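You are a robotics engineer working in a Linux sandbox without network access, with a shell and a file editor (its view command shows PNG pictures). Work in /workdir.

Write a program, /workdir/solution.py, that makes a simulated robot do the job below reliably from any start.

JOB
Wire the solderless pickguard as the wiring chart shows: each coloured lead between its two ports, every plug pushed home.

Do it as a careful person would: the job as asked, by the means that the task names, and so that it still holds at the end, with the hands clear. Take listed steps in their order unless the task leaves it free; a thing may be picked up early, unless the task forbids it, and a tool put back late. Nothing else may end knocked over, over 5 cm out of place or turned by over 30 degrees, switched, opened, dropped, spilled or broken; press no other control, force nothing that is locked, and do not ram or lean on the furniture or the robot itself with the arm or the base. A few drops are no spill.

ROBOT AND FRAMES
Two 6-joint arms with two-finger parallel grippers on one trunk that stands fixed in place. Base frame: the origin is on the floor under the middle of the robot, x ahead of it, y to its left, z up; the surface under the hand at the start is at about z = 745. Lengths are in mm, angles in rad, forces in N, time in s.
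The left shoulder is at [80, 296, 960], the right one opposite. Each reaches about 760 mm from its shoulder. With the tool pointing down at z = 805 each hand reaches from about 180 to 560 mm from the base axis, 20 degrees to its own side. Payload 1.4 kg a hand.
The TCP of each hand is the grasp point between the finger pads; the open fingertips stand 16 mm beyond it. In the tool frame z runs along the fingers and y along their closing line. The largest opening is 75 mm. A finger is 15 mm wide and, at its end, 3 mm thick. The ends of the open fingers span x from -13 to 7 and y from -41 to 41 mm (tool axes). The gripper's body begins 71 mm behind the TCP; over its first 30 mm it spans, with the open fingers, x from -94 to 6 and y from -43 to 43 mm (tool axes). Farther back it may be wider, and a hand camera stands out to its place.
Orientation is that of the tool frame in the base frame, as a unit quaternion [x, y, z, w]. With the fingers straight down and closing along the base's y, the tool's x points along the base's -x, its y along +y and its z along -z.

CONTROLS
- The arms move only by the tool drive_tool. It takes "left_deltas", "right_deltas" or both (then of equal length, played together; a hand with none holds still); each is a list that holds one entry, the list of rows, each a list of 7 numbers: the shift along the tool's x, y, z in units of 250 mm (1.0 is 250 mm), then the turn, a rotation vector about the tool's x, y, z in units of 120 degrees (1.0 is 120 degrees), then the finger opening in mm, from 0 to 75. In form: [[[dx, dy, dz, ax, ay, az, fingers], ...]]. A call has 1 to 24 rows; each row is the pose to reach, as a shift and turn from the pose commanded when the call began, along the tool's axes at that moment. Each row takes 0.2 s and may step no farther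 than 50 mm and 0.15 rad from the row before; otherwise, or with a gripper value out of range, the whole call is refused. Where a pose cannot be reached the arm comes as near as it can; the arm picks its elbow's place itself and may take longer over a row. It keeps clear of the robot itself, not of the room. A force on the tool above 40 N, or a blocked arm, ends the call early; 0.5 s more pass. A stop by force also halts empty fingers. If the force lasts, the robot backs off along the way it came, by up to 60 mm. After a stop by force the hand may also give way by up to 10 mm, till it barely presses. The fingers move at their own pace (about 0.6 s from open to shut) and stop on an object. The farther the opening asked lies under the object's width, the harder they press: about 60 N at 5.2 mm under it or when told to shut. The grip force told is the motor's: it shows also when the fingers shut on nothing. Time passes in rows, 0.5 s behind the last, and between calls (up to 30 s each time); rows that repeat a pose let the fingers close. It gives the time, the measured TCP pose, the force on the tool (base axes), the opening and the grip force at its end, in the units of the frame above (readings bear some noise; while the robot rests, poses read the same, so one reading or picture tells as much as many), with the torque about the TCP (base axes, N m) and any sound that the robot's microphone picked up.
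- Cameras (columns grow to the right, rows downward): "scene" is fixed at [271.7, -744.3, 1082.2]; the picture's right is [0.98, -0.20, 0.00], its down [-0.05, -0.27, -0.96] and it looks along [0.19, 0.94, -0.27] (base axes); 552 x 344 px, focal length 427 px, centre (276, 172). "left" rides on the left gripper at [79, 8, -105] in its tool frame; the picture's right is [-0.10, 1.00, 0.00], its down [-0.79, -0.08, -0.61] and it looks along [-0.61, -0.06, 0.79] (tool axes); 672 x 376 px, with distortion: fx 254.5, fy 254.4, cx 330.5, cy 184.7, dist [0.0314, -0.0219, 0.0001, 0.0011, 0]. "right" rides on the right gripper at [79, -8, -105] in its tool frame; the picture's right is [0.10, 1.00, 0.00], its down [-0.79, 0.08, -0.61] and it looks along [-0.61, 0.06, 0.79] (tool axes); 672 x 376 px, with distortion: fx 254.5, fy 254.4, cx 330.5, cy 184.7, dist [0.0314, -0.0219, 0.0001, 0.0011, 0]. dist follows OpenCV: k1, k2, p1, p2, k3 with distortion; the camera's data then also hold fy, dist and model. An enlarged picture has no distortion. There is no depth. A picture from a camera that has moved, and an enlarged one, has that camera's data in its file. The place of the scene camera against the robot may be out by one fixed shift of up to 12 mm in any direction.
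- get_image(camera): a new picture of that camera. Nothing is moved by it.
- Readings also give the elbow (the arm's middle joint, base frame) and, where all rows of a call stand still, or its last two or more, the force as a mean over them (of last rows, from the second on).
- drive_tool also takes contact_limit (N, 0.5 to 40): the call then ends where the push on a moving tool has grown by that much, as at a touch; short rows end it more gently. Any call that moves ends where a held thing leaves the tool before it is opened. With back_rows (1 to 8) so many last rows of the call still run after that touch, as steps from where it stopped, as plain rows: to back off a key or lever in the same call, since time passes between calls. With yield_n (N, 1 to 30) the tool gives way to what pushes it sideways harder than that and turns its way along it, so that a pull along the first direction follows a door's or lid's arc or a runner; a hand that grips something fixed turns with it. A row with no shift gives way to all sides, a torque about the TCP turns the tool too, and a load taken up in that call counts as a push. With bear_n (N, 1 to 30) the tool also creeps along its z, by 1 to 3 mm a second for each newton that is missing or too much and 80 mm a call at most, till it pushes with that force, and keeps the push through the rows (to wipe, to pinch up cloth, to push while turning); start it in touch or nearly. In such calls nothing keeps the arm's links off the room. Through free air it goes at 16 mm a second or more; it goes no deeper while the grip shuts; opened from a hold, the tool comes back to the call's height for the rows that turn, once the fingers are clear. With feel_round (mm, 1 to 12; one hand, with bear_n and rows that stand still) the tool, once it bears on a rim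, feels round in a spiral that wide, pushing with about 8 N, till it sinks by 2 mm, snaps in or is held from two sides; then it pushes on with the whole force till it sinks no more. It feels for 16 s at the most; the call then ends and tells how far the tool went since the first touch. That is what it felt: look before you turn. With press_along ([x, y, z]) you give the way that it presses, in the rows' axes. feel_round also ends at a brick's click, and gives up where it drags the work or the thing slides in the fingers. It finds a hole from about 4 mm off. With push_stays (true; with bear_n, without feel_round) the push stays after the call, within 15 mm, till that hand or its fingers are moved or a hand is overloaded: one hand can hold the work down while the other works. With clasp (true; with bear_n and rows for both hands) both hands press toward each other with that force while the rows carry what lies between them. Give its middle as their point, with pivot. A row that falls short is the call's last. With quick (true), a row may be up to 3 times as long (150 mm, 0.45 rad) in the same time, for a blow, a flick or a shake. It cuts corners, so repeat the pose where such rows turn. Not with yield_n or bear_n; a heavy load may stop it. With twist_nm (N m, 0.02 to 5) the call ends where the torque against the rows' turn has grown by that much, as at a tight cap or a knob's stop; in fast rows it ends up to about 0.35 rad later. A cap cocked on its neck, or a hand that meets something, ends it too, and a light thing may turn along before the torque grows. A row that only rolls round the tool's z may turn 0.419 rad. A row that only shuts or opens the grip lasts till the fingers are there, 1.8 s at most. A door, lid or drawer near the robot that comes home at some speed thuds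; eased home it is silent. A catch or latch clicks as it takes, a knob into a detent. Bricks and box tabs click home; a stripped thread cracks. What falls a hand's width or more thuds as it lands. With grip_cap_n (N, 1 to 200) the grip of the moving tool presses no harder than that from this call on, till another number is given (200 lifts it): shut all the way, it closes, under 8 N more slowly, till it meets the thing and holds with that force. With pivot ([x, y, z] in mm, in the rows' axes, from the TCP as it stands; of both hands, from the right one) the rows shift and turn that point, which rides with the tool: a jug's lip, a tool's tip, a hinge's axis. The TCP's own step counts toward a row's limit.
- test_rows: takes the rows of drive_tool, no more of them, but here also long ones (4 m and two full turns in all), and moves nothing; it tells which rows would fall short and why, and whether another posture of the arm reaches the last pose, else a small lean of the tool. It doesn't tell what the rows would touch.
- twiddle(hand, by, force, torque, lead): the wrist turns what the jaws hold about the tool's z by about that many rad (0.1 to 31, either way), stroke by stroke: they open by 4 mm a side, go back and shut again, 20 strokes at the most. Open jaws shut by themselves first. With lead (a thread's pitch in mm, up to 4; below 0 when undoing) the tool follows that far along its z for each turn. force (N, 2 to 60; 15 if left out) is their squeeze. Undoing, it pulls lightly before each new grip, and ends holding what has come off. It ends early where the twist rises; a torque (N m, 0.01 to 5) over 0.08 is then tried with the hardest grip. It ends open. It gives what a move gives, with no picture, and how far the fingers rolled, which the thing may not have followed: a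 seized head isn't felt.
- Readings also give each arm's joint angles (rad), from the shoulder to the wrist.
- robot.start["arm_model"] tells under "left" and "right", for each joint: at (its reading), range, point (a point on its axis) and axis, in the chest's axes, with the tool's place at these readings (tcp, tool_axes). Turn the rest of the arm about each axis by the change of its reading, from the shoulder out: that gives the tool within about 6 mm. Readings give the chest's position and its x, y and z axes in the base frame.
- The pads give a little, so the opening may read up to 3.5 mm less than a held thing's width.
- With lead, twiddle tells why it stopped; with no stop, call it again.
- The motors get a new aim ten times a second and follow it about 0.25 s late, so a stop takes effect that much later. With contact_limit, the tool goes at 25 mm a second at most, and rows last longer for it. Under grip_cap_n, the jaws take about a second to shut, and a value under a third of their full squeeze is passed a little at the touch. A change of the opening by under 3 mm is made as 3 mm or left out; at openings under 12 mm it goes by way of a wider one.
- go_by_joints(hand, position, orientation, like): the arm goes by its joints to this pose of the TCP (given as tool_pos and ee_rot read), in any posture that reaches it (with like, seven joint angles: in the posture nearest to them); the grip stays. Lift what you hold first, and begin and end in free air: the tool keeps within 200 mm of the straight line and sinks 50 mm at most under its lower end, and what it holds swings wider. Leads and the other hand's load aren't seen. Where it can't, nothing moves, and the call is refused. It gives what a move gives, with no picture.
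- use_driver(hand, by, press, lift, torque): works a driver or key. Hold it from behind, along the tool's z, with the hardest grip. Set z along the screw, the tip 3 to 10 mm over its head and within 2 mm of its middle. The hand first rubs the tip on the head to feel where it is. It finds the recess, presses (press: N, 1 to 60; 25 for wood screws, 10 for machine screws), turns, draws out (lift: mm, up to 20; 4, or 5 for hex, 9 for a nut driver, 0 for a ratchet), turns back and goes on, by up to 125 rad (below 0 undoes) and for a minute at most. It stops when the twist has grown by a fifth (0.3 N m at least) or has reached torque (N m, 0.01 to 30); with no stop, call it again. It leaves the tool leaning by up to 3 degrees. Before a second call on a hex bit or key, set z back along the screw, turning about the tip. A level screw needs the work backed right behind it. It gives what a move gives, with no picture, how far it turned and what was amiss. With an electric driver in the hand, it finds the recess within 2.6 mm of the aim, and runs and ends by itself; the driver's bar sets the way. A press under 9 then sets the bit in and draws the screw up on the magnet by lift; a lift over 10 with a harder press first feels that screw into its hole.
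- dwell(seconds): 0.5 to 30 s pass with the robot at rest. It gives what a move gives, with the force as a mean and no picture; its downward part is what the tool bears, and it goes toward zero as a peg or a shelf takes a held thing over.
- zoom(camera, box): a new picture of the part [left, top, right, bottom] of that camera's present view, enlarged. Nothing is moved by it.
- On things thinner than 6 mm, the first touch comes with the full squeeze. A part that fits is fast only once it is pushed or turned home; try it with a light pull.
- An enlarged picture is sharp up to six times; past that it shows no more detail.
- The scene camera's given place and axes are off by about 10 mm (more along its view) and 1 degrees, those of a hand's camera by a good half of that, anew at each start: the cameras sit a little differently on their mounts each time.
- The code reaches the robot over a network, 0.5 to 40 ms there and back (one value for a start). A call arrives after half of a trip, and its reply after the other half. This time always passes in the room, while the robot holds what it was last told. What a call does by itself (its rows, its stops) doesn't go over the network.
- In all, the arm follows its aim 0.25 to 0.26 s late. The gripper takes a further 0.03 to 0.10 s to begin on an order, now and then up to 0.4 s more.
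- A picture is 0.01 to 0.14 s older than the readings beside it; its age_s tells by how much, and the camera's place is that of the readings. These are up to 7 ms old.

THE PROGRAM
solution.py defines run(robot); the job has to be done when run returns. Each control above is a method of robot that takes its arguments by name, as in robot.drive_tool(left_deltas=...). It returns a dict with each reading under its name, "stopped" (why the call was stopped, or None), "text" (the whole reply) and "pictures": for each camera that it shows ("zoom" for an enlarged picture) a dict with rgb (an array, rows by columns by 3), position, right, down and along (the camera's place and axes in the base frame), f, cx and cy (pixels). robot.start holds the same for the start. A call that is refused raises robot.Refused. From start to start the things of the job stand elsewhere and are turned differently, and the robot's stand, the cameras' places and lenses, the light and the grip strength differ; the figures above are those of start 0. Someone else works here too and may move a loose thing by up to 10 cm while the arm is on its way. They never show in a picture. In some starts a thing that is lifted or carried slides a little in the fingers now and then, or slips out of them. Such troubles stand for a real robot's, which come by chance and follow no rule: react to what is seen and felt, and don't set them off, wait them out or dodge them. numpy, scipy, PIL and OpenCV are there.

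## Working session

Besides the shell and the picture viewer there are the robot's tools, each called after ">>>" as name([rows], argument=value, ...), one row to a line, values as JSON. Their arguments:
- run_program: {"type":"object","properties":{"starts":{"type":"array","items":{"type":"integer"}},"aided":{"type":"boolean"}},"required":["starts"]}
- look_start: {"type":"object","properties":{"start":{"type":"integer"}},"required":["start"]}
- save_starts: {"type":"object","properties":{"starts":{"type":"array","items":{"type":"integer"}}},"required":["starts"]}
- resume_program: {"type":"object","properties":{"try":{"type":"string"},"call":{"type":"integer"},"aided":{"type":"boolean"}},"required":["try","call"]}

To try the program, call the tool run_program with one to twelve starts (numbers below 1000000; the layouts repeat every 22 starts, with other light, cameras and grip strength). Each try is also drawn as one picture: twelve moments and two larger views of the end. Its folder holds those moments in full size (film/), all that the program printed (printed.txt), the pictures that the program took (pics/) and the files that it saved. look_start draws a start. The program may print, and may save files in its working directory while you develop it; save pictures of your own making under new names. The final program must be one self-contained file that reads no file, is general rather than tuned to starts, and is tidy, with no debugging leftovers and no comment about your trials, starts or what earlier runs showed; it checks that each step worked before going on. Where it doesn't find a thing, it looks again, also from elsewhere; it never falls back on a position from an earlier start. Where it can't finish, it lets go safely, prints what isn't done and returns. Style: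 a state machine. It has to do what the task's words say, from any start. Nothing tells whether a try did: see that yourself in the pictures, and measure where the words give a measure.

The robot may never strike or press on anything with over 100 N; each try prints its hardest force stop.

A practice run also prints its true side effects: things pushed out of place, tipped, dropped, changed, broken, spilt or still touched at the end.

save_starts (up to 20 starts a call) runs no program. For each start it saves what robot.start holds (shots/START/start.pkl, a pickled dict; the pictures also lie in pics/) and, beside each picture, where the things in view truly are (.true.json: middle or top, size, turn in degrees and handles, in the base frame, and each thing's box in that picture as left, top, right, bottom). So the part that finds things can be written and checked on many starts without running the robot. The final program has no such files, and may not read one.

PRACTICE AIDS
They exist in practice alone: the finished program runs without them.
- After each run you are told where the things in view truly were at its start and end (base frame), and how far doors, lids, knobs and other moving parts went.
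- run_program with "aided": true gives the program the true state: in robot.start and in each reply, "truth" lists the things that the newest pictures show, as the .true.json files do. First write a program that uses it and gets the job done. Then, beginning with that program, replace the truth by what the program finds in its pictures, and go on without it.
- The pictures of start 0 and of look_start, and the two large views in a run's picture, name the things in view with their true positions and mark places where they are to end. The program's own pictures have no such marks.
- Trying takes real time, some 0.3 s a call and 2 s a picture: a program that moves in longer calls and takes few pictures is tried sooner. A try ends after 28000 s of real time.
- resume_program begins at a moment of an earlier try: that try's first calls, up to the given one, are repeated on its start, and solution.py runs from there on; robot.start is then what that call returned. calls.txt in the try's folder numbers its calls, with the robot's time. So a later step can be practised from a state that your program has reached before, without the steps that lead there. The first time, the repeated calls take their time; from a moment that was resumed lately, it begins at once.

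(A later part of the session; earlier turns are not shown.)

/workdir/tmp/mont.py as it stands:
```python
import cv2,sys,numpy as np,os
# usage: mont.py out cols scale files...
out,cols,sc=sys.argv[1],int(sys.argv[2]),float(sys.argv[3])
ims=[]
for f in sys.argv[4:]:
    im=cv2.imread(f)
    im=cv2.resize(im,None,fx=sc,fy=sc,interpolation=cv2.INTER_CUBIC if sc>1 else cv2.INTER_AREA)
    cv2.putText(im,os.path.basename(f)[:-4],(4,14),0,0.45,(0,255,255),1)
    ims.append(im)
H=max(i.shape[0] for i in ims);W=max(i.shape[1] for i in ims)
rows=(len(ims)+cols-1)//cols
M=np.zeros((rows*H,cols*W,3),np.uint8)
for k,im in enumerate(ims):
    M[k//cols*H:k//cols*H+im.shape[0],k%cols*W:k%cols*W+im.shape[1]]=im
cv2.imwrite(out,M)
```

View /workdir/tmp/a.png

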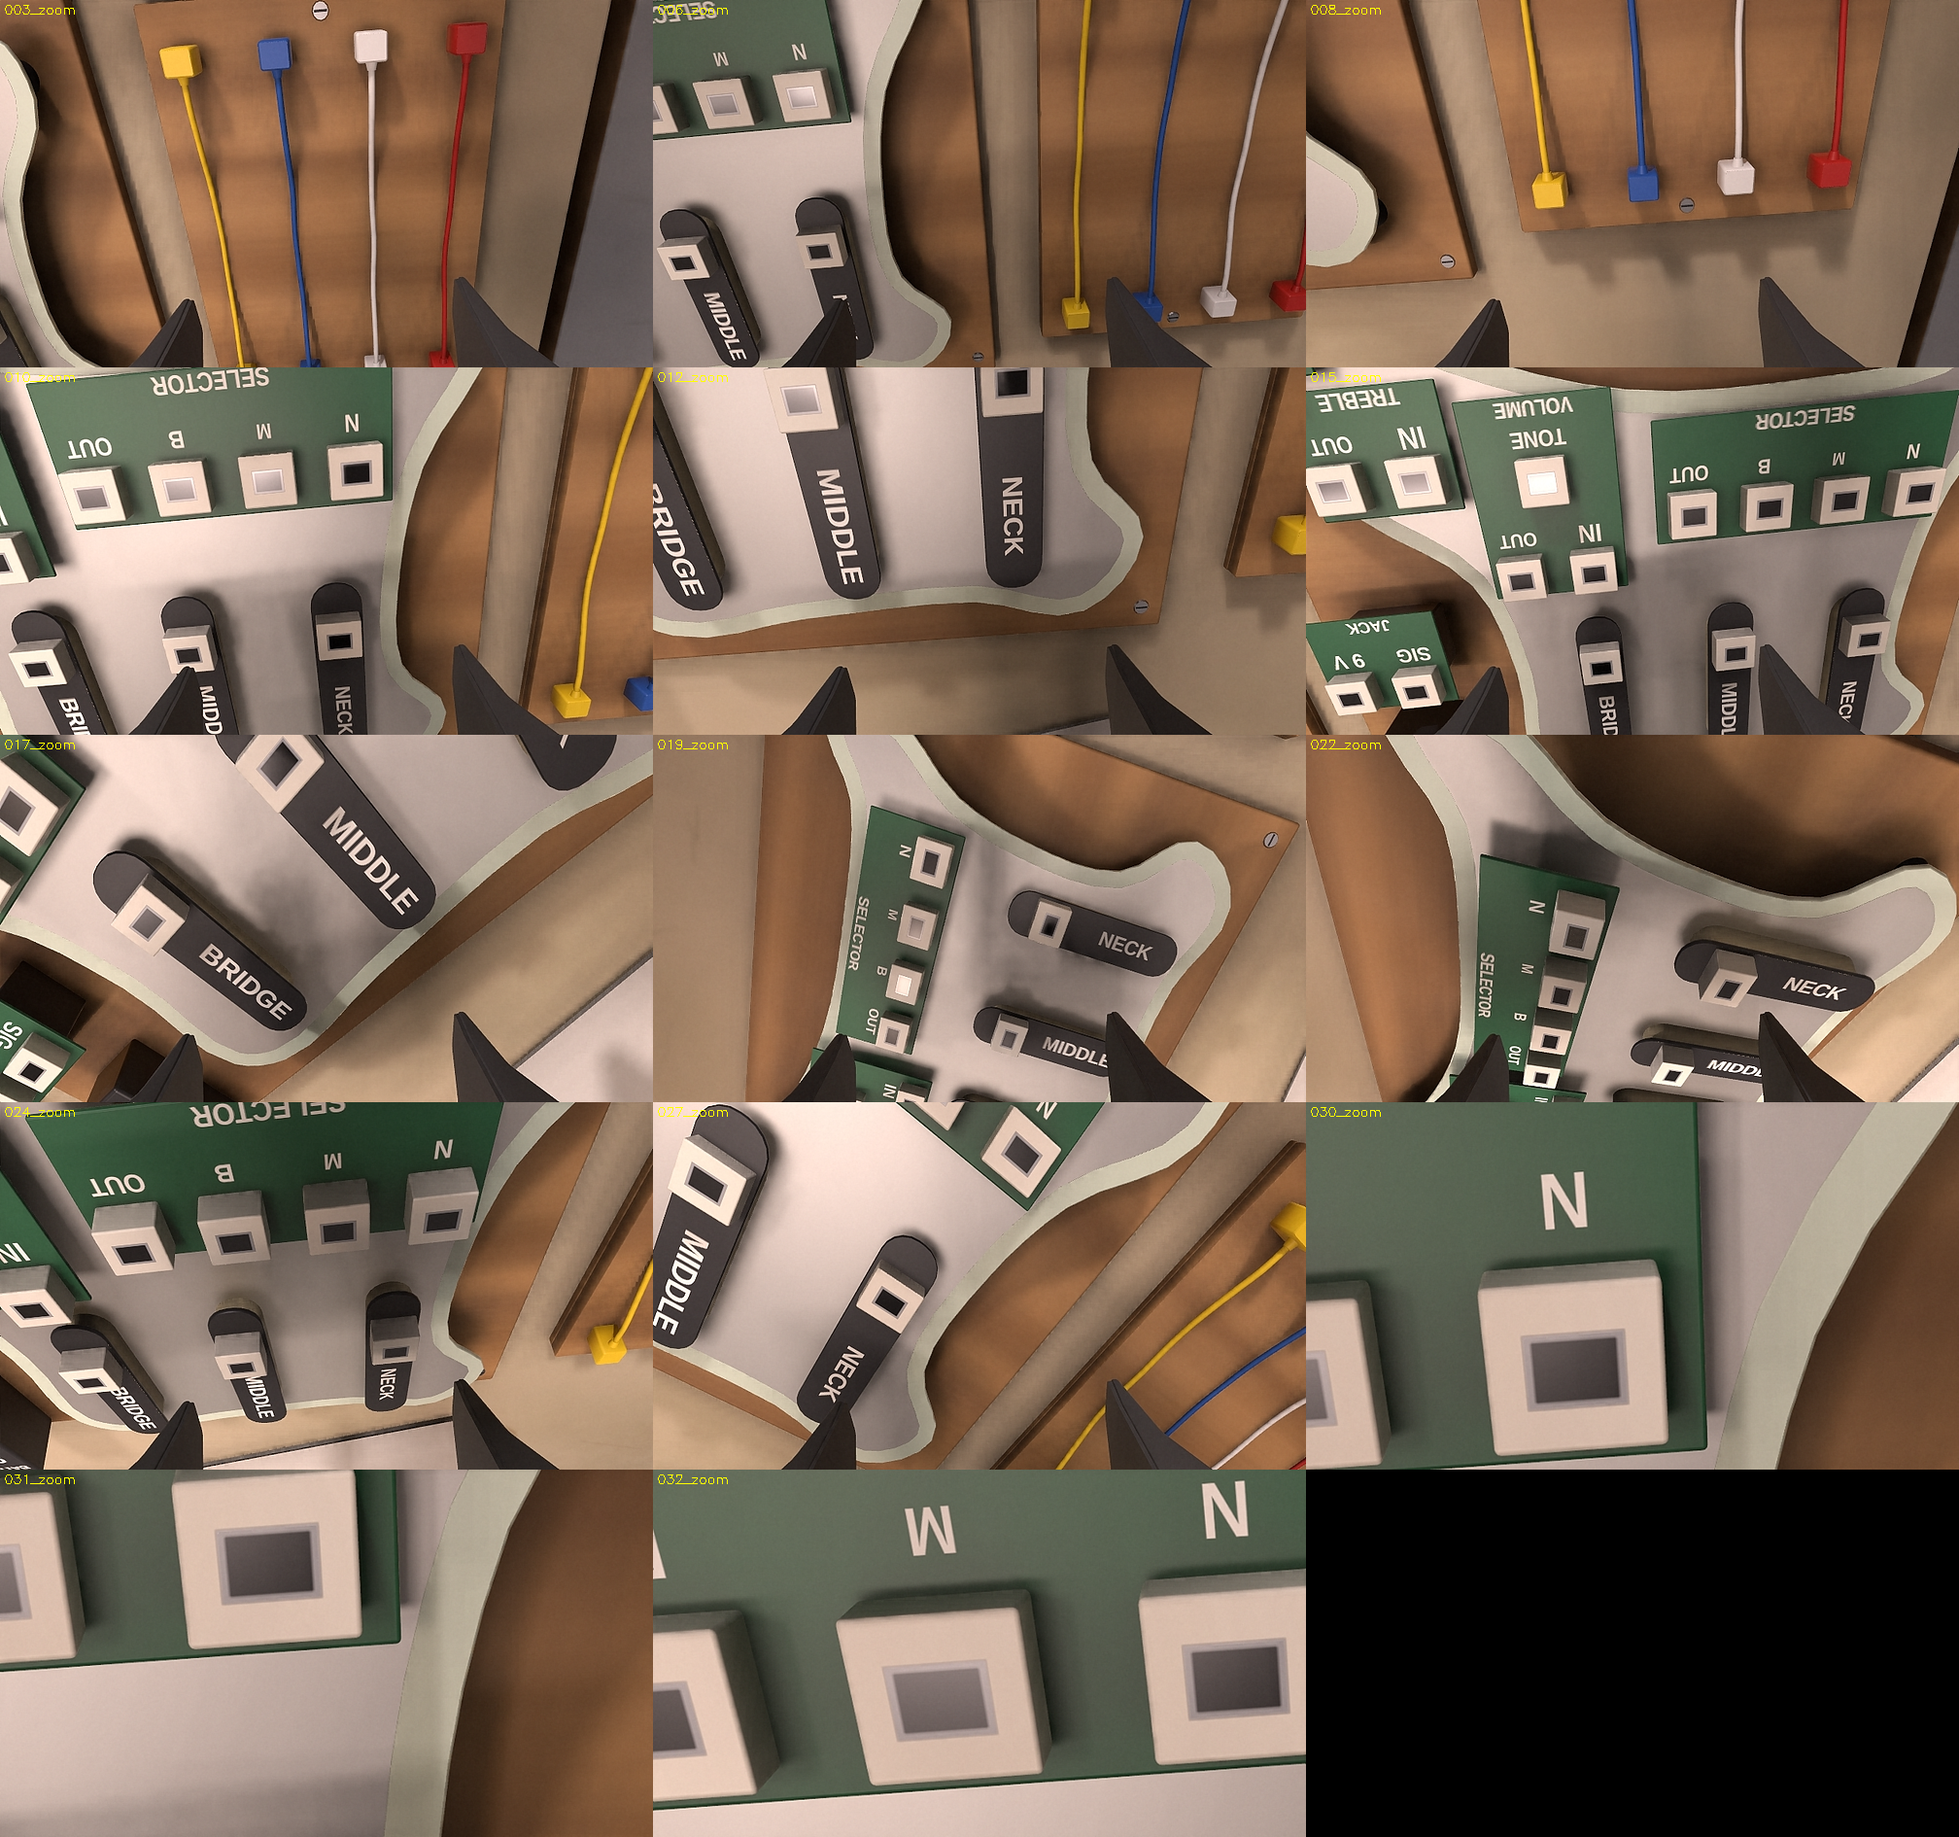

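View /workdir/tmp/b.png

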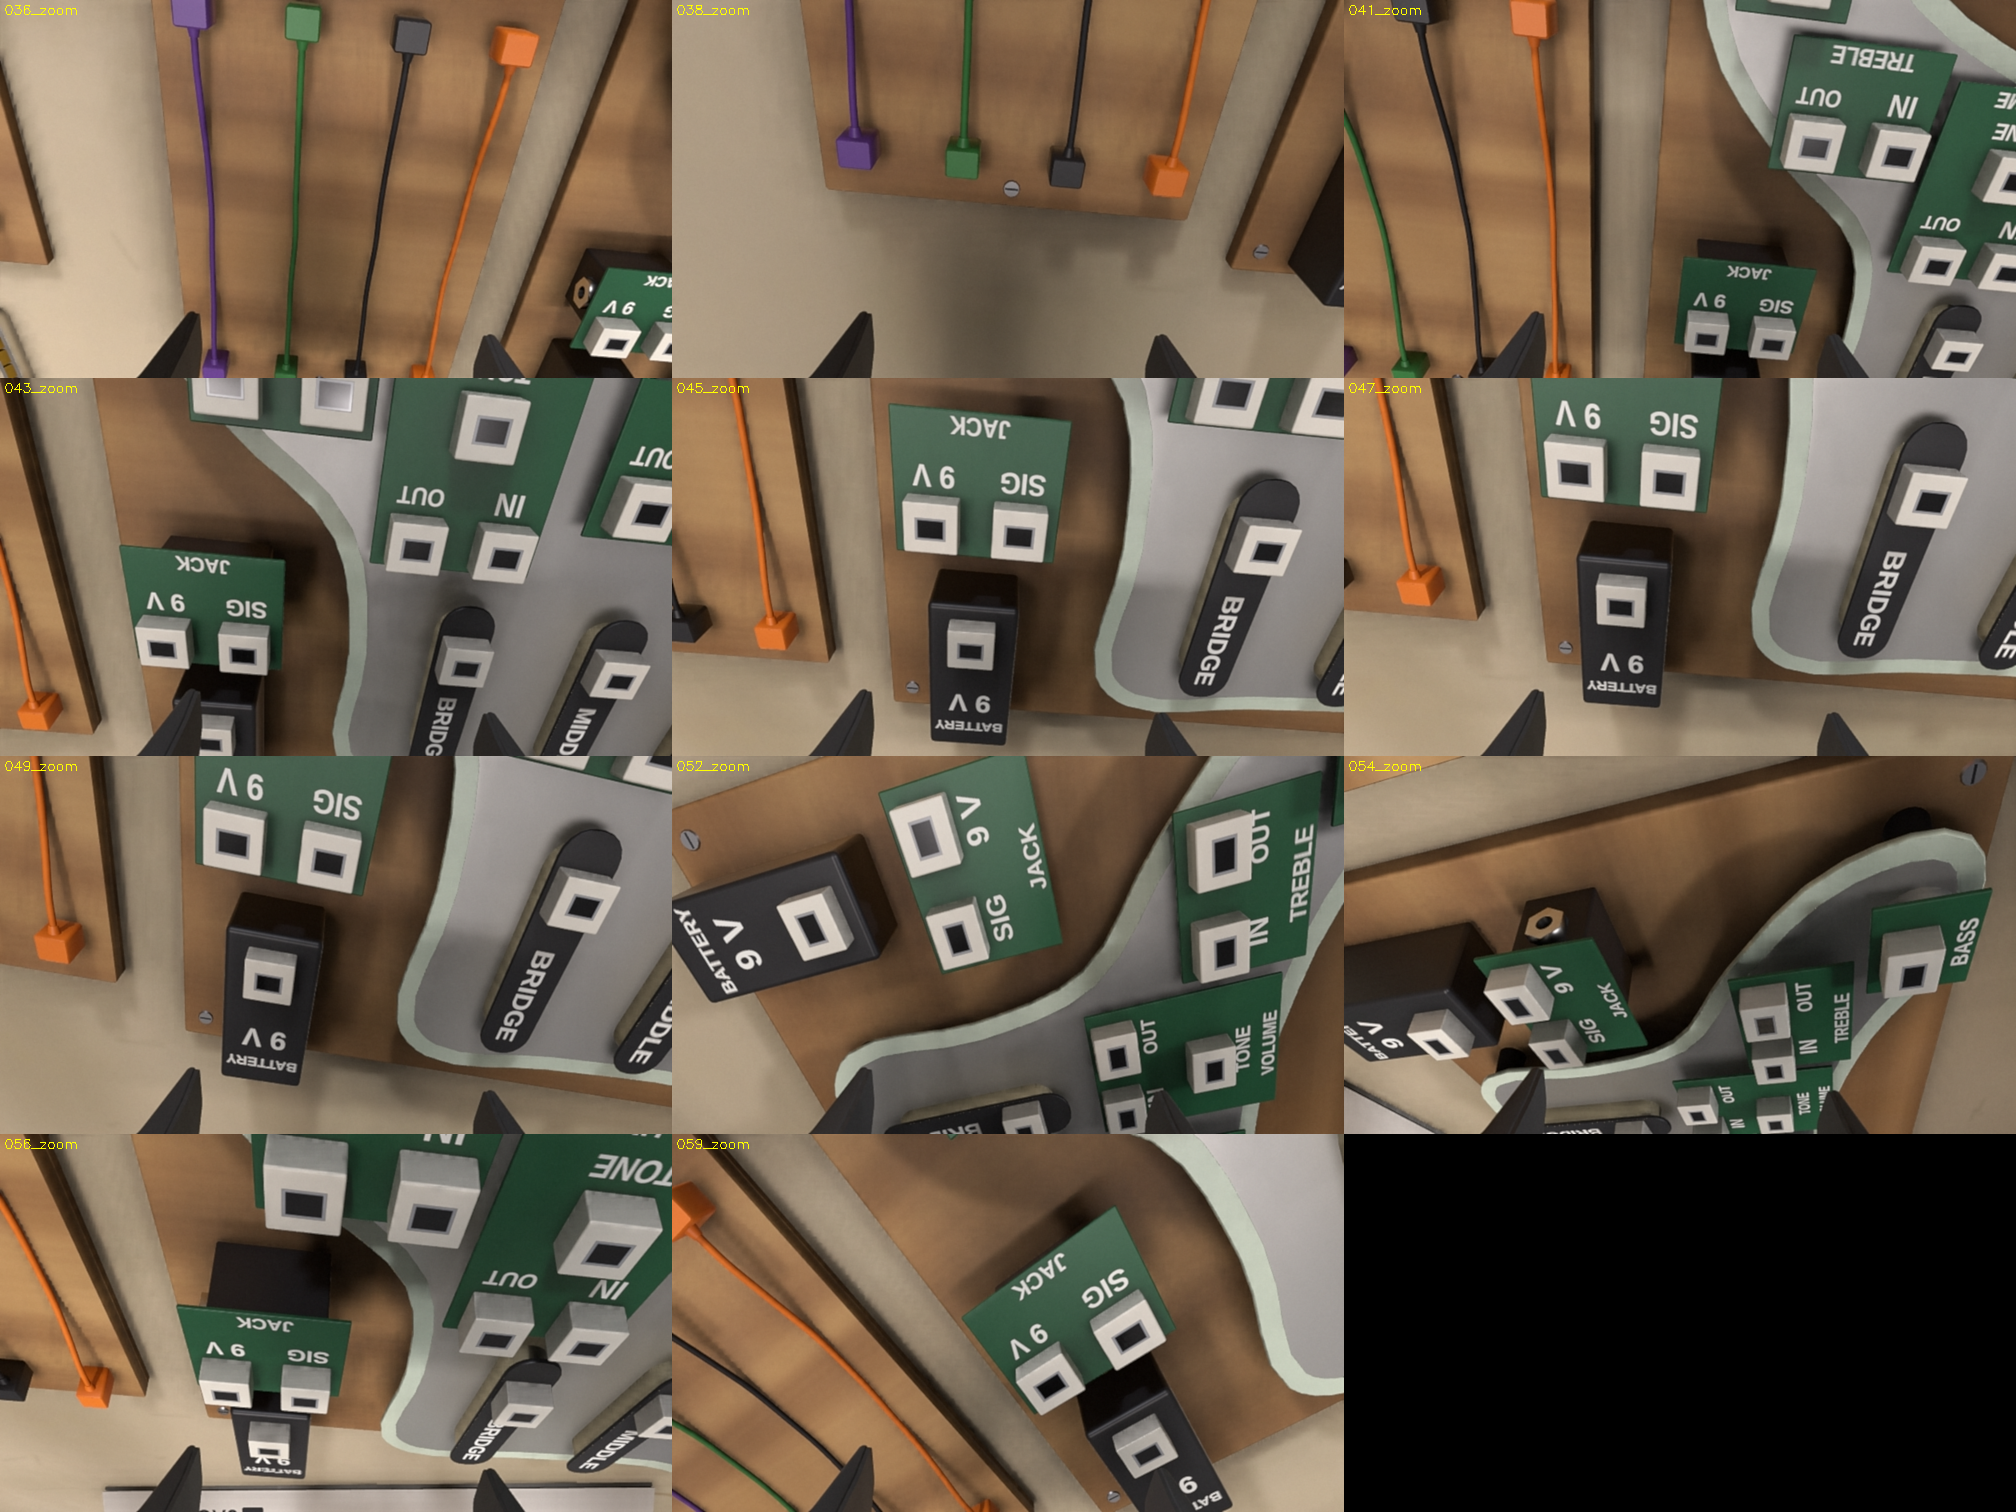

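```bash
cd /workdir; cat > dev/ba0.py <<'EOF'
import numpy as np, json, re, pickle
from scipy.spatial.transform import Rotation as Rot
from scipy.optimize import least_squares
A='''006: M (735,103), N (814,96), MIDDLE (692,267), NECK (831,255), yF (1092,322), wF (1239,310), sLF (1190,322), sBFL (992,361)
003: yN (181,64), bN (279,54), wN (376,45), rN (476,37), sLN (325,11)
008: yF (1571,197), bF (1668,191), wF (1762,184), rF (1858,177), sLF (1711,208), sBFL (1468,265)
010: OUT (93,505), B (182,497), M (271,489), N (362,480), BRIDGE (38,679), MIDDLE (190,665), NECK (345,650), yF (580,716)
012: MIDDLE (814,405), NECK (1028,388), sBFL (1158,616)
015: TOUT (1352,497), TIN (1435,489), TONE (1565,491), OUT (1719,524), B (1796,516), M (1872,508), N (1949,500), VOUT (1543,590), VIN (1617,582), V9 (1371,709), SIG (1437,703), BRIDGE (1626,678), MIDDLE (1761,663), NECK (1896,649)
017: VIN (12,820), MIDDLE (287,773), BRIDGE (149,935), SIG (33,1087)
019: N (945,874), M (930,939), B (917,998), OUT (905,1051), NECK (1066,939), MIDDLE (1025,1054), sBFL (1289,852)
022: N (1599,951), M (1585,1011), B (1573,1056), OUT (1564,1092), NECK (1752,1000), MIDDLE (1697,1089)
024: OUT (137,1272), B (240,1261), M (343,1250), N (447,1239), VIN (31,1330), BRIDGE (88,1403), MIDDLE (243,1388), NECK (401,1372), yF (617,1370)
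027: MIDDLE (716,1201), NECK (902,1321), N (1036,1170)'''
B='''036: pN (191,12), gN (302,22), kN (412,35), oN (517,46), V9 (615,344)
038: pF (855,154), gF (962,164), kF (1066,173), oF (1169,183), sRF (1011,188), sBFR (1261,251)
041: oN (1532,18), TOUT (1813,148), TIN (1899,157), VOUT (1938,267), V9 (1706,338), SIG (1773,344), BRIDGE (1957,356)
043: TIN (334,396), TONE (493,431), OUT (649,514), VOUT (416,550), VIN (505,558), V9 (162,649), SIG (243,656), BRIDGE (466,667), MIDDLE (621,682), BAT (210,743), oF (35,715)
045: V9 (930,529), SIG (1019,537), BAT (970,651), BRIDGE (1269,552), VOUT (1226,395), oF (773,636), sBFR (912,687)
047: V9 (1574,474), SIG (1669,482), BAT (1620,607), BRIDGE (1932,502), sBFR (1565,647), oF (1418,590)
049: V9 (233,845), SIG (328,861), BAT (268,983), BRIDGE (584,906), sBFR (205,1017), oF (55,947)
052: V9 (925,835), SIG (958,938), BAT (812,927), TOUT (1226,854), TIN (1225,953), VOUT (1115,1054), VIN (1125,1112), TONE (1213,1070), sBFR (690,840)
054: V9 (1518,1007), SIG (1554,1054), BAT (1438,1046), TOUT (1766,1025), TIN (1775,1072), VOUT (1697,1112), TONE (1774,1124), BASS (1913,976), sBNR (1973,772)
056: TOUT (303,1205), TIN (433,1219), TONE (607,1254), VOUT (493,1340), VIN (586,1349), V9 (225,1395), SIG (305,1401), BAT (268,1452), BRIDGE (519,1417), oF (92,1398)
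059: V9 (1050,1385), SIG (1131,1336), BAT (1146,1452), sBFR (1113,1497)'''
obs=[];cams={}
def cam(f):
    j=json.load(open(f+'.json')); R=np.array([j['right'],j['down'],j['along']]).T
    return dict(p=np.array(j['position']),R=Rot.from_matrix(R).as_matrix(),f=j['f'],c=np.array([j['cx'],j['cy']]))
for T,s in ((A,2016/1988),(B,1)):
    for l in T.split('\n'):
        k='runs/004_start0/pics/'+l[:3]+'_zoom'; cams[k]=cam(k)
        for n,u,v in re.findall(r'(\w+) \((\d+),(\d+)\)',l): obs.append((k,n,np.array([int(u)*s%672,int(v)*s%378])))
k='runs/003_start0/pics/009_zoom'; cams[k]=cam(k)
for n,u,v in (('N',1535,445),('M',1452,452),('B',1369,459),('TONE',1115,432),('VIN',1183,524),('VOUT',1100,531),('sBNL',1658,171),('sLN',1974,226),('yN',1827,277),('bN',1936,266)): obs.append((k,n,np.array([(u-1008)/1.5,v/1.5])))
k='runs/003_start0/pics/018_zoom'; cams[k]=cam(k)
for n,u,v in (('sLN',597,1447),('yN',255,1580),('bN',493,1563),('wN',725,1548),('rN',963,1533)): obs.append((k,n,np.array([u/1.5,(v-1134)/1.5])))
fixed={}
for c,y in zip('ybwrokgp',(250,288,326,364,-160,-198,-236,-274)):
    fixed[c+'N']=np.array([340,y,770.]); fixed[c+'F']=np.array([500,y,770.])
names=sorted({n for _,n,_ in obs}-set(fixed)); ck=list(cams)
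X0=[]
for n in names:
    k,_,uv=[o for o in obs if o[1]==n][0]; c=cams[k]; d=c['R']@np.r_[(uv-c['c'])/c['f'],1]; z=755 if n[0]=='s' else 795
    X0.append(c['p']+d*(z-c['p'][2])/d[2])
X0=np.array(X0)
def res(x):
    P=x[:6*len(ck)].reshape(-1,6); X=dict(zip(names,x[6*len(ck):].reshape(-1,3))); X.update(fixed); r=[]
    Rs={k:cams[k]['R']@Rot.from_rotvec(P[i,3:]).as_matrix() for i,k in enumerate(ck)}
    for k,n,uv in obs:
        i=ck.index(k); c=cams[k]; q=Rs[k].T@(X[n]-c['p']-P[i,:3]); r+=list(q[:2]/q[2]*c['f']+c['c']-uv)
    r+=list((P[:,:3]/15).ravel())+list((P[:,3:]/0.1).ravel())
    r+=[(X['BASS'][2]-X['TIN'][2])*2,(X['sBNR'][2]-X['sBFR'][2])*2,(X['sBNL'][2]-X['sBFL'][2])*2]
    return np.array(r)
s=least_squares(res,np.r_[np.zeros(6*len(ck)),X0.ravel()],loss='soft_l1',max_nfev=40,x_scale='jac')
print(np.std(s.fun[:2*len(obs)]))
X=s.x[6*len(ck):].reshape(-1,3)
for n,p in zip(names,X): print(n,p.round(1))
P=s.x[:6*len(ck)].reshape(-1,6)
out={}
for k,p in zip(ck,P):
    print(k[-8:],p[:3].round(1),np.degrees(p[3:]).round(1)); c=cams[k]
    out[k]=dict(c,p=c['p']+p[:3],R=c['R']@Rot.from_rotvec(p[3:]).as_matrix())
pickle.dump((out,dict(zip(names,X))),open('dev/ba0.pkl','wb'))
EOF
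time python3 dev/ba0.py
```

```text
1.8434169651827432
B [380.9  85.3 794.2]
BASS [317.5 -82.4 800. ]
BAT [482.1 -77.3 799.3]
BRIDGE [436.7  15.1 798.4]
M [381.3 113.5 793.4]
MIDDLE [437.6  73.3 797.6]
N [381.7 142.1 792.6]
NECK [439.4 132.  794.8]
OUT [380.4  56.9 795.1]
SIG [440.3 -64.1 799.3]
TIN [361.1 -40.3 800. ]
TONE [364.6   3.  798.7]
TOUT [361.3 -68.7 800.8]
V9 [440.9 -92.2 799.8]
VIN [397.4  17.1 797.6]
VOUT [397.9 -11.4 798.4]
sBFL [534.9 189.2 750. ]
sBFR [ 529.4 -106.4  754. ]
sBNL [299.1 193.8 750. ]
sBNR [ 299.  -109.8  754.1]
sLF [514.2 306.7 754.8]
sLN [328.3 307.1 753.1]
sRF [ 510.8 -217.2  758.8]
006_zoom [-1.4  2.2 10. ] [ 0.5  1.4 -0.4]
003_zoom [-2.  1. 13.] [ 0.4  0.6 -0.8]
008_zoom [-4.5  3.1 11.5] [ 1.1  0.3 -1.2]
010_zoom [-0.6  1.4  5. ] [0.  1.5 0.3]
012_zoom [-7.   1.1 -1.4] [5.2 1.8 1.5]
015_zoom [1.1 2.9 5.4] [ 0.2  1.9 -0.2]
017_zoom [-12.4   3.5  -7.7] [ 5.5  1.6 -1.2]
019_zoom [10.6 -5.2 26. ] [-4.8  5.7  2.9]
022_zoom [-4.1  6.4  0. ] [0.5 0.4 0. ]
024_zoom [-4.   2.1  1.5] [0.1 2.4 0.6]
027_zoom [0.5 2.8 3.9] [-0.5  0.8  0.1]
036_zoom [ 3.3  0.6 -3.4] [-0.1 -0.5  0. ]
038_zoom [ 2.5  0.9 -3.8] [-0.3 -0.2 -0.2]
041_zoom [-1.8 -2.4 -6.9] [-1.4 -0.6 -1.1]
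043_zoom [-0.2 -2.3 -5.3] [-0.5 -0.2 -1.3]
045_zoom [ 1.4 -2.7 -5.7] [-0.6 -0.1 -1.3]
047_zoom [ 1.6 -3.2 -6.2] [-0.6  0.1 -1.4]
049_zoom [ 1.8 -3.7 -6.3] [-0.5  0.1 -1.2]
052_zoom [ 1.  -2.5 -3.8] [ 0.3  0.3 -0.8]
054_zoom [ 0.1 -1.6 -0.1] [ 0.5  0.1 -0.8]
056_zoom [ 2.6 -7.6 -0.9] [-0.4  0.8 -1.2]
059_zoom [-0.4 -4.2 -0.3] [-0.9 -0.  -1.8]
009_zoom [ 0.6  3.3 11.4] [0.1 1.9 0.5]
018_zoom [-0.1  2.   5.9] [-0.1  1.  -1.1]
real	0m11.633s
user	0m13.089s
sys	0m0.206s
```

```bash
cd /workdir; sed -i "s/s=least_squares(res,np.r_\[np.zeros(6\*len(ck)),X0.ravel()\],loss='soft_l1',max_nfev=40,x_scale='jac')/s=least_squares(res,np.r_[np.zeros(6*len(ck)),X0.ravel()],x_scale='jac',max_nfev=30)\nfor o,e in zip(obs,s.fun[:2*len(obs)].reshape(-1,2)):\n    if np.hypot(*e)>2: print(o,e)/" dev/ba0.py; python3 dev/ba0.py
```

```text
('runs/004_start0/pics/045_zoom', 'BRIDGE', array([597, 174])) [-2.1954484  -0.61434695]
('runs/004_start0/pics/045_zoom', 'VOUT', array([554,  17])) [ 2.18277061 -0.13045605]
('runs/004_start0/pics/052_zoom', 'VIN', array([453, 356])) [0.19735593 2.71506046]
('runs/004_start0/pics/054_zoom', 'SIG', array([210, 298])) [1.95362718 0.62692631]
('runs/004_start0/pics/056_zoom', 'BRIDGE', array([519, 283])) [1.96388009 0.68128414]
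0.6379199795765977
B [383.8  89.6 796.4]
BASS [319.3 -78.8 797.3]
BAT [485.6 -75.3 797.1]
BRIDGE [441.3  19.8 796.5]
M [383.7 117.3 796.8]
MIDDLE [441.1  78.1 797.4]
N [383.5 145.1 797.3]
NECK [440.4 136.1 797.8]
OUT [384.2  61.3 795.6]
SIG [443.8 -61.1 796.5]
TIN [363.6 -35.7 797.3]
TONE [367.7   7.9 796.7]
TOUT [363.5 -64.5 797.5]
V9 [443.9 -89.6 796.8]
VIN [401.3  21.9 795.7]
VOUT [401.4  -6.8 796. ]
sBFL [533.  196.2 752.4]
sBFR [ 529.6 -104.8  755.6]
sBNL [301.6 195.8 752.4]
sBNR [ 301.8 -109.4  755.6]
sLF [512.8 307.2 757.6]
sLN [327.9 306.9 755. ]
sRF [  37344.9    6648.4 -105877.2]
006_zoom [ 5.6 -4.1  7.5] [ 1.6  3.  -0.2]
003_zoom [ 2.1 -2.4 13.5] [ 1.5  1.3 -0.4]
008_zoom [ -3.3 -10.6   6.8] [ 1.3  3.8 -0.2]
010_zoom [3.9 0.2 5.6] [0.8 3.1 0.1]
012_zoom [-7.7  5.3 -3.4] [ 4.4  3.3 -0.3]
015_zoom [8.1 1.9 6.3] [1.5 3.2 0.4]
017_zoom [-11.8   8.5  -9.7] [ 4.5  2.1 -0.6]
019_zoom [ 12.4 -11.5  26. ] [-2.8  6.7  1.7]
022_zoom [-6.5  1.  10. ] [ 3.7  2.3 -0.2]
024_zoom [2.8 3.7 3.1] [1.  2.8 1.7]
027_zoom [3.9 8.1 3.8] [ 0.1  1.3 -1. ]
036_zoom [-1.2  3.3 -3.5] [-1.2 -1.3 -0.2]
038_zoom [ 1.6 -5.3 -4.4] [-0.8  1.4  0.5]
041_zoom [-5.   1.3 -7.5] [-2.4 -1.2 -0.4]
043_zoom [-2.1  0.5 -7.2] [-2.  -0.3 -0.2]
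045_zoom [ 5.6  1.2 -3.5] [ 0.1 -0.8 -0.3]
047_zoom [ 5.2  1.4 -4.3] [-0.1 -0.9 -0.4]
049_zoom [ 4.7 -0.1 -4.6] [-0.2 -0.6 -0. ]
052_zoom [ 4.9 -2.3 -4.9] [-0.4  0.3  0.2]
054_zoom [ 3.1 -1.7 -2.5] [-0.1  0.3 -0.3]
056_zoom [ 2.6 -2.9 -3.5] [-1.   0.1 -0.5]
059_zoom [ 1.  -0.6 -3.2] [-1.3 -0.3 -0.3]
009_zoom [ 5.  -2.1  6.6] [ 0.5  3.5 -0.1]
018_zoom [-5.8 -4.6  2.1] [-2.   2.9 -0.7]
```

```bash
cd /workdir; cat > dev/ba1.py <<'EOF'
import numpy as np, json, pickle, cv2
from scipy.spatial.transform import Rotation as Rot
from scipy.optimize import least_squares
cams,X=pickle.load(open('dev/ba0.pkl','rb'))
ports=[n for n in X if n[0]!='s']
imgs={k:cv2.imread(k+'.png')[:,:,::-1].astype(np.float32) for k in cams}
L={k:cv2.GaussianBlur(v.mean(2),(0,0),0.7) for k,v in imgs.items()}
def proj(c,P):
    q=(P-c['p'])@c['R']; return q[:,:2]/q[:,2:]*c['f']+c['c']
def rect(n=5,fr=0.7):
    U=[];N=[]
    for a,s in ((0,1),(0,-1),(1,1),(1,-1)):
        for t in np.linspace(-fr,fr,n):
            u=np.zeros(3);u[a]=s;u[1-a]=t;m=np.zeros(3);m[a]=s;U.append(u);N.append(m)
    return np.array(U),np.array(N)
U,N=rect()
# close look at the port's profile
for k,n in (('runs/004_start0/pics/010_zoom','N'),('runs/004_start0/pics/056_zoom','TOUT'),('runs/004_start0/pics/027_zoom','N'),('runs/004_start0/pics/052_zoom','TOUT')):
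    g=np.mgrid[-12:12:0.05,-12:12:0.05].reshape(2,-1).T
    uv=proj(cams[k],np.c_[g,np.zeros(len(g))]+X[n]).reshape(480,480,2).astype(np.float32)
    o=cv2.remap(imgs[k],uv[...,0],uv[...,1],cv2.INTER_CUBIC)
    for t in range(0,480,20): o[t,:6]=o[:6,t]=(255,0,0)
    cv2.imwrite(f'tmp/port_{k[-8:-5]}.png',o[:,:,::-1])
def ortho(z,name,x0=280,x1=560,y0=-300,y1=400,s=0.35):
    gx,gy=np.mgrid[x0:x1:s,y0:y1:s]; P=np.stack([gx,gy,np.full_like(gx,z)],-1).reshape(-1,3)
    best=np.full(len(P),-1e9); out=np.zeros((len(P),3),np.float32)
    for k,c in cams.items():
        uv=proj(c,P); d=P-c['p']; sc=-d[:,2]/np.linalg.norm(d,axis=1)
        ok=(uv[:,0]>2)&(uv[:,0]<668)&(uv[:,1]>2)&(uv[:,1]<280)&(sc>best)
        m=uv.reshape(*gx.shape,2).astype(np.float32)
        v=cv2.remap(imgs[k],m[...,0],m[...,1],cv2.INTER_LINEAR).reshape(-1,3)
        out[ok]=v[ok];best[ok]=sc[ok]
    o=np.ascontiguousarray(out.reshape(*gx.shape,3)[:,:,::-1].clip(0,255).astype(np.uint8))
    for x in range(x0,x1,20): cv2.putText(o,str(x),(0,int((x-x0)/s)+4),0,0.4,(0,255,255)); 
    for y in range(y0,y1,20):
        cv2.putText(o,str(y),(int((y-y0)/s)-10,10),0,0.35,(0,255,255))
        for x in range(x0,x1,20): cv2.circle(o,(int((y-y0)/s),int((x-x0)/s)),1,(255,0,255),-1)
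    cv2.imwrite(name,o)
ortho(786,'tmp/o786.png')
EOF
python3 dev/ba1.py; python3 tmp/mont.py tmp/a.png 4 1 tmp/port_*.png
```

```text
[ WARN:0@1.062] global loadsave.cpp:1063 imwrite_ Unsupported depth image for selected encoder is fallbacked to CV_8U.
```

View /workdir/tmp/a.png

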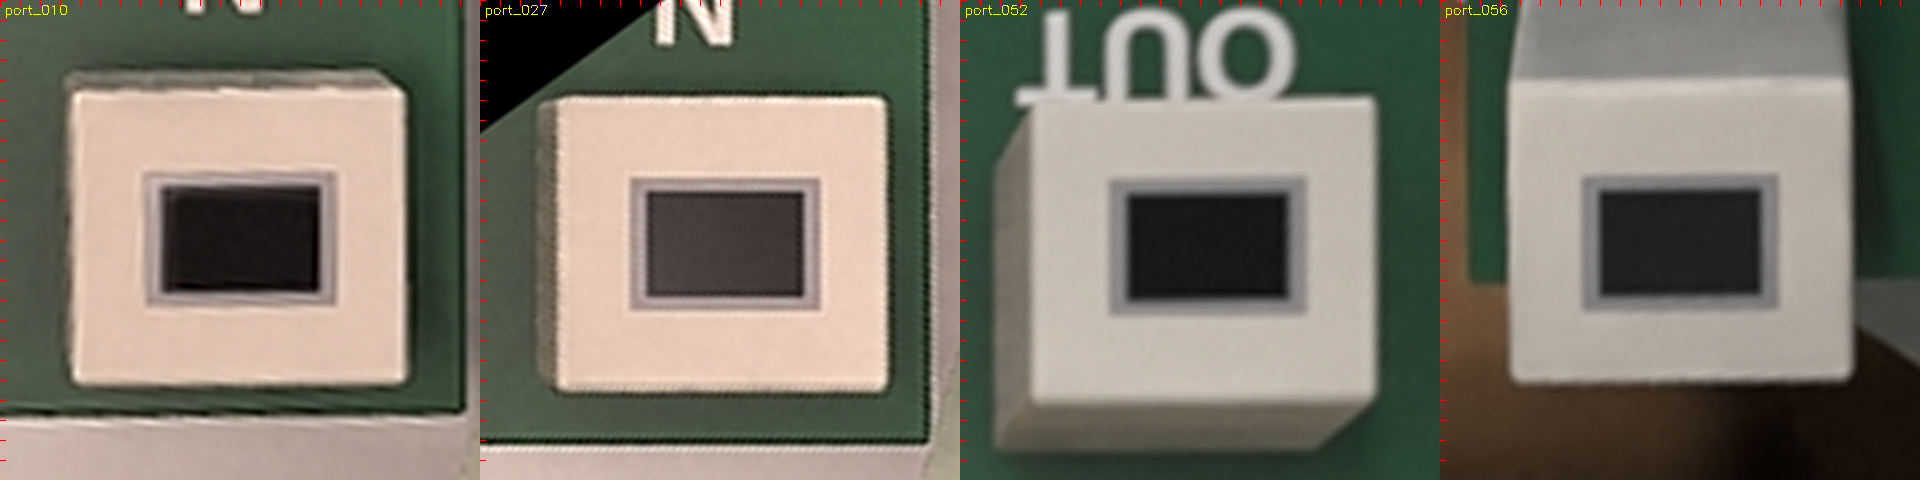

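View /workdir/tmp/o786.png

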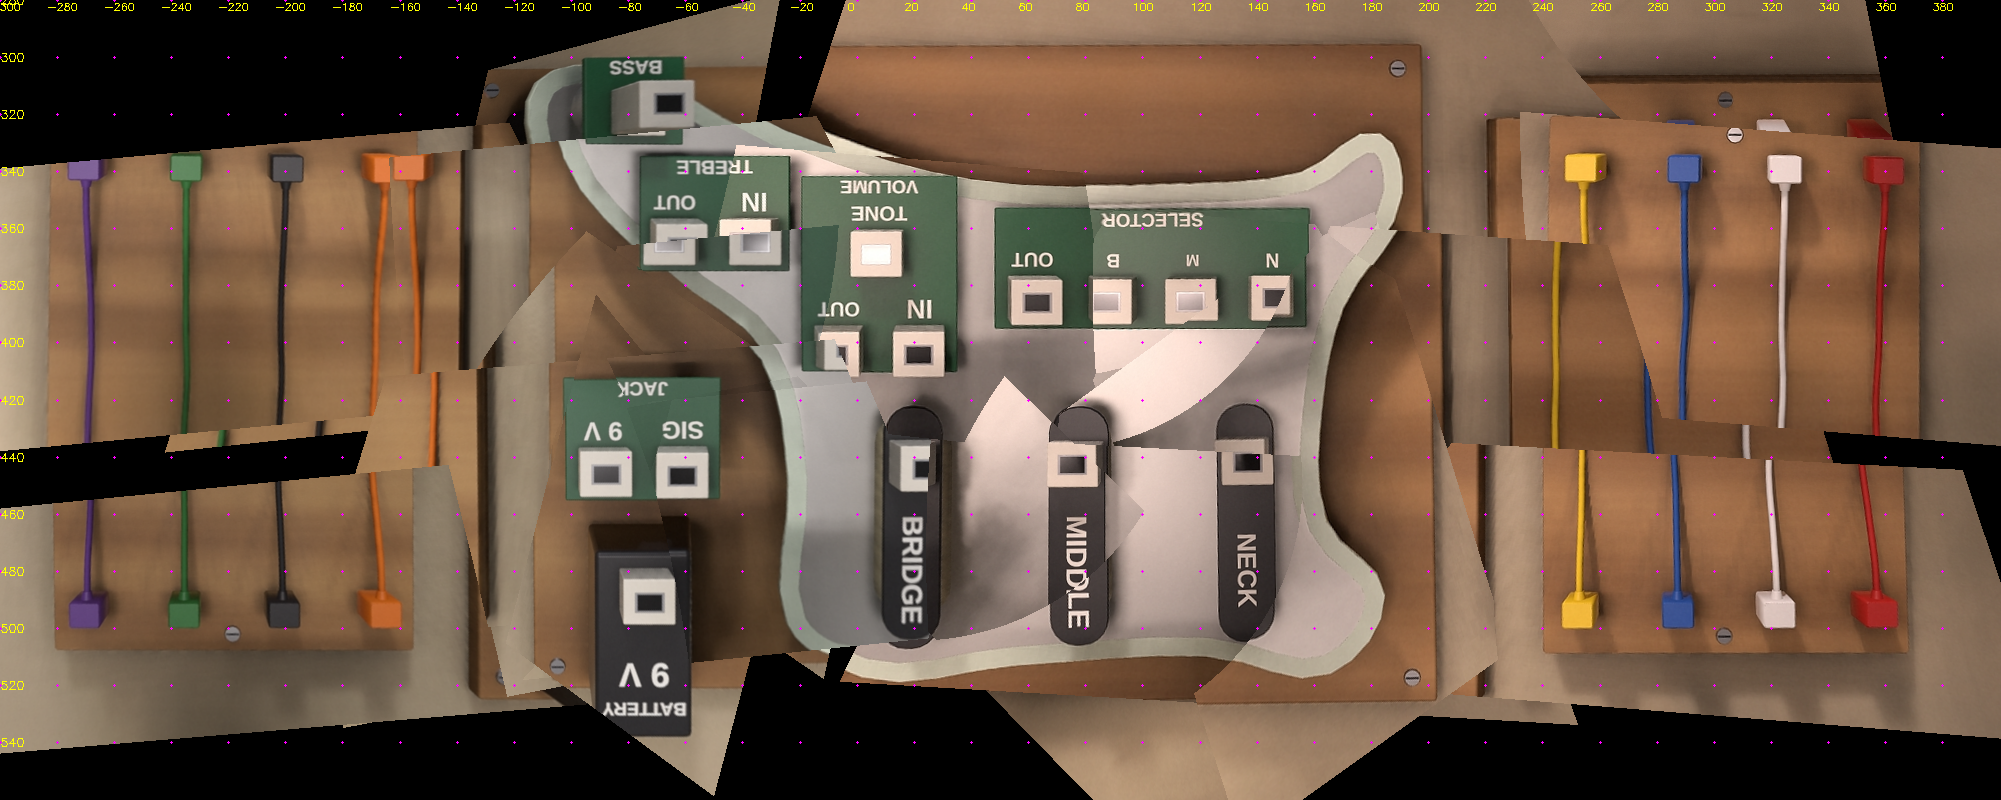

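```bash
cd /workdir; cat > solution.py <<'EOF'
import numpy as np, cv2, os, sys, pickle
from scipy.spatial.transform import Rotation as Rot

def pose(r,h): return np.array(r[h+'_tool_pos']), Rot.from_quat(r[h+'_ee_rot'])
def run(robot):
    st={'r':robot.start}; log=[]
    def go(h,p,R,g=75):
        p0,R0=pose(st['r'],h)
        d=R0.inv().apply(np.array(p)-p0); w=(R0.inv()*R).as_rotvec()
        n=int(max(np.linalg.norm(d)/30,np.linalg.norm(w)/0.1))+1
        rows=[[*(d*k/n/250),*(w*k/n/(2*np.pi/3)),g] for k in range(1,n+1)]
        r=robot.drive_tool(**{h+'_deltas':[rows]}); st['r']=r
        print('go',h,p,r[h+'_tool_pos'],r['stopped'],[l for l in r['text'].split('\n') if not l.startswith(('left_','right_','chest','t:','left joints','right joints'))])
        return r
    D=Rot.from_quat([0,1,0,0])
    def O(yaw,pitch=0,roll=0): return Rot.from_euler('z',yaw,degrees=True)*Rot.from_euler('yx',[-pitch,roll],degrees=True)*D
    def shots(h,boxes=([0,0,672,376],[162,0,498,188])):
        for b in boxes:
            r=robot.zoom(camera=h,box=b); log.append((h,b,st['r'],r['pictures']['zoom']))
    go('right',[250,-380,950],D)
    for p,y,pi in (([300,300,850],0,0),([330,220,850],0,0),([310,120,870],0,0),([320,10,870],0,0),([400,80,900],0,0),([400,200,900],0,0),([450,330,850],0,0),([330,230,830],-60,0),([420,230,860],-80,10),([400,200,860],60,0),([400,60,850],-30,15),([360,230,830],0,30)):
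        go('left',p,O(y,pi)); shots('left')
    shots('left',([274,60,386,123],))
    go('left',[250,400,950],D)
    for p,y,pi in (([300,-220,850],0,0),([320,-140,850],0,0),([310,-70,860],0,0),([320,30,870],0,0),([400,-30,890],0,0),([400,-130,900],0,0),([450,-240,850],0,0),([330,-140,830],60,0),([420,-130,860],80,10),([400,-130,860],-60,0),([400,20,850],30,15),([330,-100,840],0,30)):
        go('right',p,O(y,pi)); shots('right')
    pickle.dump((robot.start,log),open('log.pkl','wb'))
EOF
```

```text
(no output)
```

>>> run_program(starts=[0,8])

```text
start 0: the program crashed; ended at 17 s after 29 calls; force stops 0; side effects: none; picture: runs/005_start0/film.png
truly, at the start (base frame, mm): white lead middle [420.0, 326.0, 759.0]; white plug middle [340.0, 326.0, 758.0], turned 0.0 degrees; white plug middle [500.0, 326.0, 758.0], turned 180.0 degrees; yellow lead middle [420.0, 250.0, 759.0]; yellow plug middle [340.0, 250.0, 758.0], turned 0.0 degrees; yellow plug middle [500.0, 250.0, 758.0], turned 180.0 degrees; red lead middle [420.0, 364.0, 759.0]; red plug middle [340.0, 364.0, 758.0], turned 0.0 degrees; red plug middle [500.0, 364.0, 758.0], turned 180.0 degrees; blue lead middle [420.0, 288.0, 759.0]; blue plug middle [340.0, 288.0, 758.0], turned 0.0 degrees; blue plug middle [500.0, 288.0, 758.0], turned 180.0 degrees; green lead middle [420.0, -236.0, 759.0]; green plug middle [340.0, -236.0, 758.0], turned 0.0 degrees; green plug middle [500.0, -236.0, 758.0], turned 180.0 degrees; orange lead middle [420.0, -160.0, 759.0]
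truly, at the end (base frame, mm): white lead middle [420.0, 326.0, 759.0]; white plug middle [340.0, 326.0, 758.0], turned 0.0 degrees; white plug middle [500.0, 326.0, 758.0], turned 180.0 degrees; yellow lead middle [420.0, 250.0, 759.0]; yellow plug middle [340.0, 250.0, 758.0], turned 0.0 degrees; yellow plug middle [500.0, 250.0, 758.0], turned 180.0 degrees; red lead middle [420.0, 364.0, 759.0]; red plug middle [340.0, 364.0, 758.0], turned 0.0 degrees; blue lead middle [420.0, 288.0, 759.0]; blue plug middle [340.0, 288.0, 758.0], turned 0.0 degrees; blue plug middle [500.0, 288.0, 758.0], turned 180.0 degrees; green lead middle [420.0, -236.0, 759.0]; green plug middle [340.0, -236.0, 758.0], turned 0.0 degrees; green plug middle [500.0, -236.0, 758.0], turned 180.0 degrees; orange lead middle [420.0, -160.0, 759.0]; orange plug middle [340.0, -160.0, 758.0], turned 0.0 degrees
go right [250, -380, 950] [249.0, -379.6, 950.5] None []
go left [300, 300, 850] [300.3, 303.1, 851.5] None []
go left [330, 220, 850] [331.3, 216.2, 850.1] None []
go left [310, 120, 870] [309.4, 118.6, 869.7] None []
go left [320, 10, 870] [319.0, 10.4, 868.2] None []
go left [400, 80, 900] [399.4, 81.2, 900.0] None []
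go left [400, 200, 900] [401.5, 201.7, 901.3] None []
go left [450, 330, 850] [451.4, 329.9, 849.6] None []
go left [330, 230, 830] [328.1, 229.8, 828.1] None []
go left [420, 230, 860] [421.2, 231.0, 861.4] None []
Traceback (most recent call last):
  File "solution.py", line 22, in run
    go('left',p,O(y,pi)); shots('left')
    ~~^^^^^^^^^^^^^^^^^^
  File "solution.py", line 12, in go
    r=robot.drive_tool(**{h+'_deltas':[rows]}); st['r']=r
Refused: the rows must be a list of 1 to 24 entries

start 8: the program crashed; ended at 17 s after 29 calls; force stops 0; side effects: none; picture: runs/005_start8/film.png
truly, at the start (base frame, mm): white lead middle [420.0, 326.0, 759.0]; white plug middle [340.0, 326.0, 758.0], turned 0.0 degrees; white plug middle [500.0, 326.0, 758.0], turned 180.0 degrees; yellow lead middle [420.0, 250.0, 759.0]; yellow plug middle [340.0, 250.0, 758.0], turned 0.0 degrees; yellow plug middle [500.0, 250.0, 758.0], turned 180.0 degrees; red lead middle [420.0, 364.0, 759.0]; red plug middle [340.0, 364.0, 758.0], turned 0.0 degrees; red plug middle [500.0, 364.0, 758.0], turned 180.0 degrees; blue lead middle [420.0, 288.0, 759.0]; blue plug middle [340.0, 288.0, 758.0], turned 0.0 degrees; blue plug middle [500.0, 288.0, 758.0], turned 180.0 degrees; green lead middle [420.0, -236.0, 759.0]; green plug middle [340.0, -236.0, 758.0], turned 0.0 degrees; green plug middle [500.0, -236.0, 758.0], turned 180.0 degrees; orange lead middle [420.0, -160.0, 759.0]
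truly, at the end (base frame, mm): white lead middle [420.0, 326.0, 759.0]; white plug middle [340.0, 326.0, 758.0], turned 0.0 degrees; white plug middle [500.0, 326.0, 758.0], turned 180.0 degrees; yellow lead middle [420.0, 250.0, 759.0]; yellow plug middle [340.0, 250.0, 758.0], turned 0.0 degrees; yellow plug middle [500.0, 250.0, 758.0], turned 180.0 degrees; red lead middle [420.0, 364.0, 759.0]; red plug middle [340.0, 364.0, 758.0], turned 0.0 degrees; red plug middle [500.0, 364.0, 758.0], turned 180.0 degrees; blue lead middle [420.0, 288.0, 759.0]; blue plug middle [340.0, 288.0, 758.0], turned 0.0 degrees; blue plug middle [500.0, 288.0, 758.0], turned 180.0 degrees; green lead middle [420.0, -236.0, 759.0]; green plug middle [340.0, -236.0, 758.0], turned 0.0 degrees; green plug middle [500.0, -236.0, 758.0], turned 180.0 degrees; orange lead middle [420.0, -160.0, 759.0]
go right [250, -380, 950] [248.6, -380.5, 951.2] None []
go left [300, 300, 850] [300.2, 300.6, 851.8] None []
go left [330, 220, 850] [329.0, 219.8, 850.3] None []
go left [310, 120, 870] [311.1, 117.9, 869.4] None []
go left [320, 10, 870] [320.1, 11.1, 869.6] None []
go left [400, 80, 900] [400.8, 79.6, 900.7] None []
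go left [400, 200, 900] [399.9, 200.9, 899.7] None []
go left [450, 330, 850] [450.6, 329.7, 852.6] None []
go left [330, 230, 830] [328.7, 229.7, 828.5] None []
go left [420, 230, 860] [421.6, 230.2, 860.8] None []
Traceback (most recent call last):
  File "solution.py", line 22, in run
    go('left',p,O(y,pi)); shots('left')
    ~~^^^^^^^^^^^^^^^^^^
  File "solution.py", line 12, in go
    r=robot.drive_tool(**{h+'_deltas':[rows]}); st['r']=r
Refused: the rows must be a list of 1 to 24 entries
```

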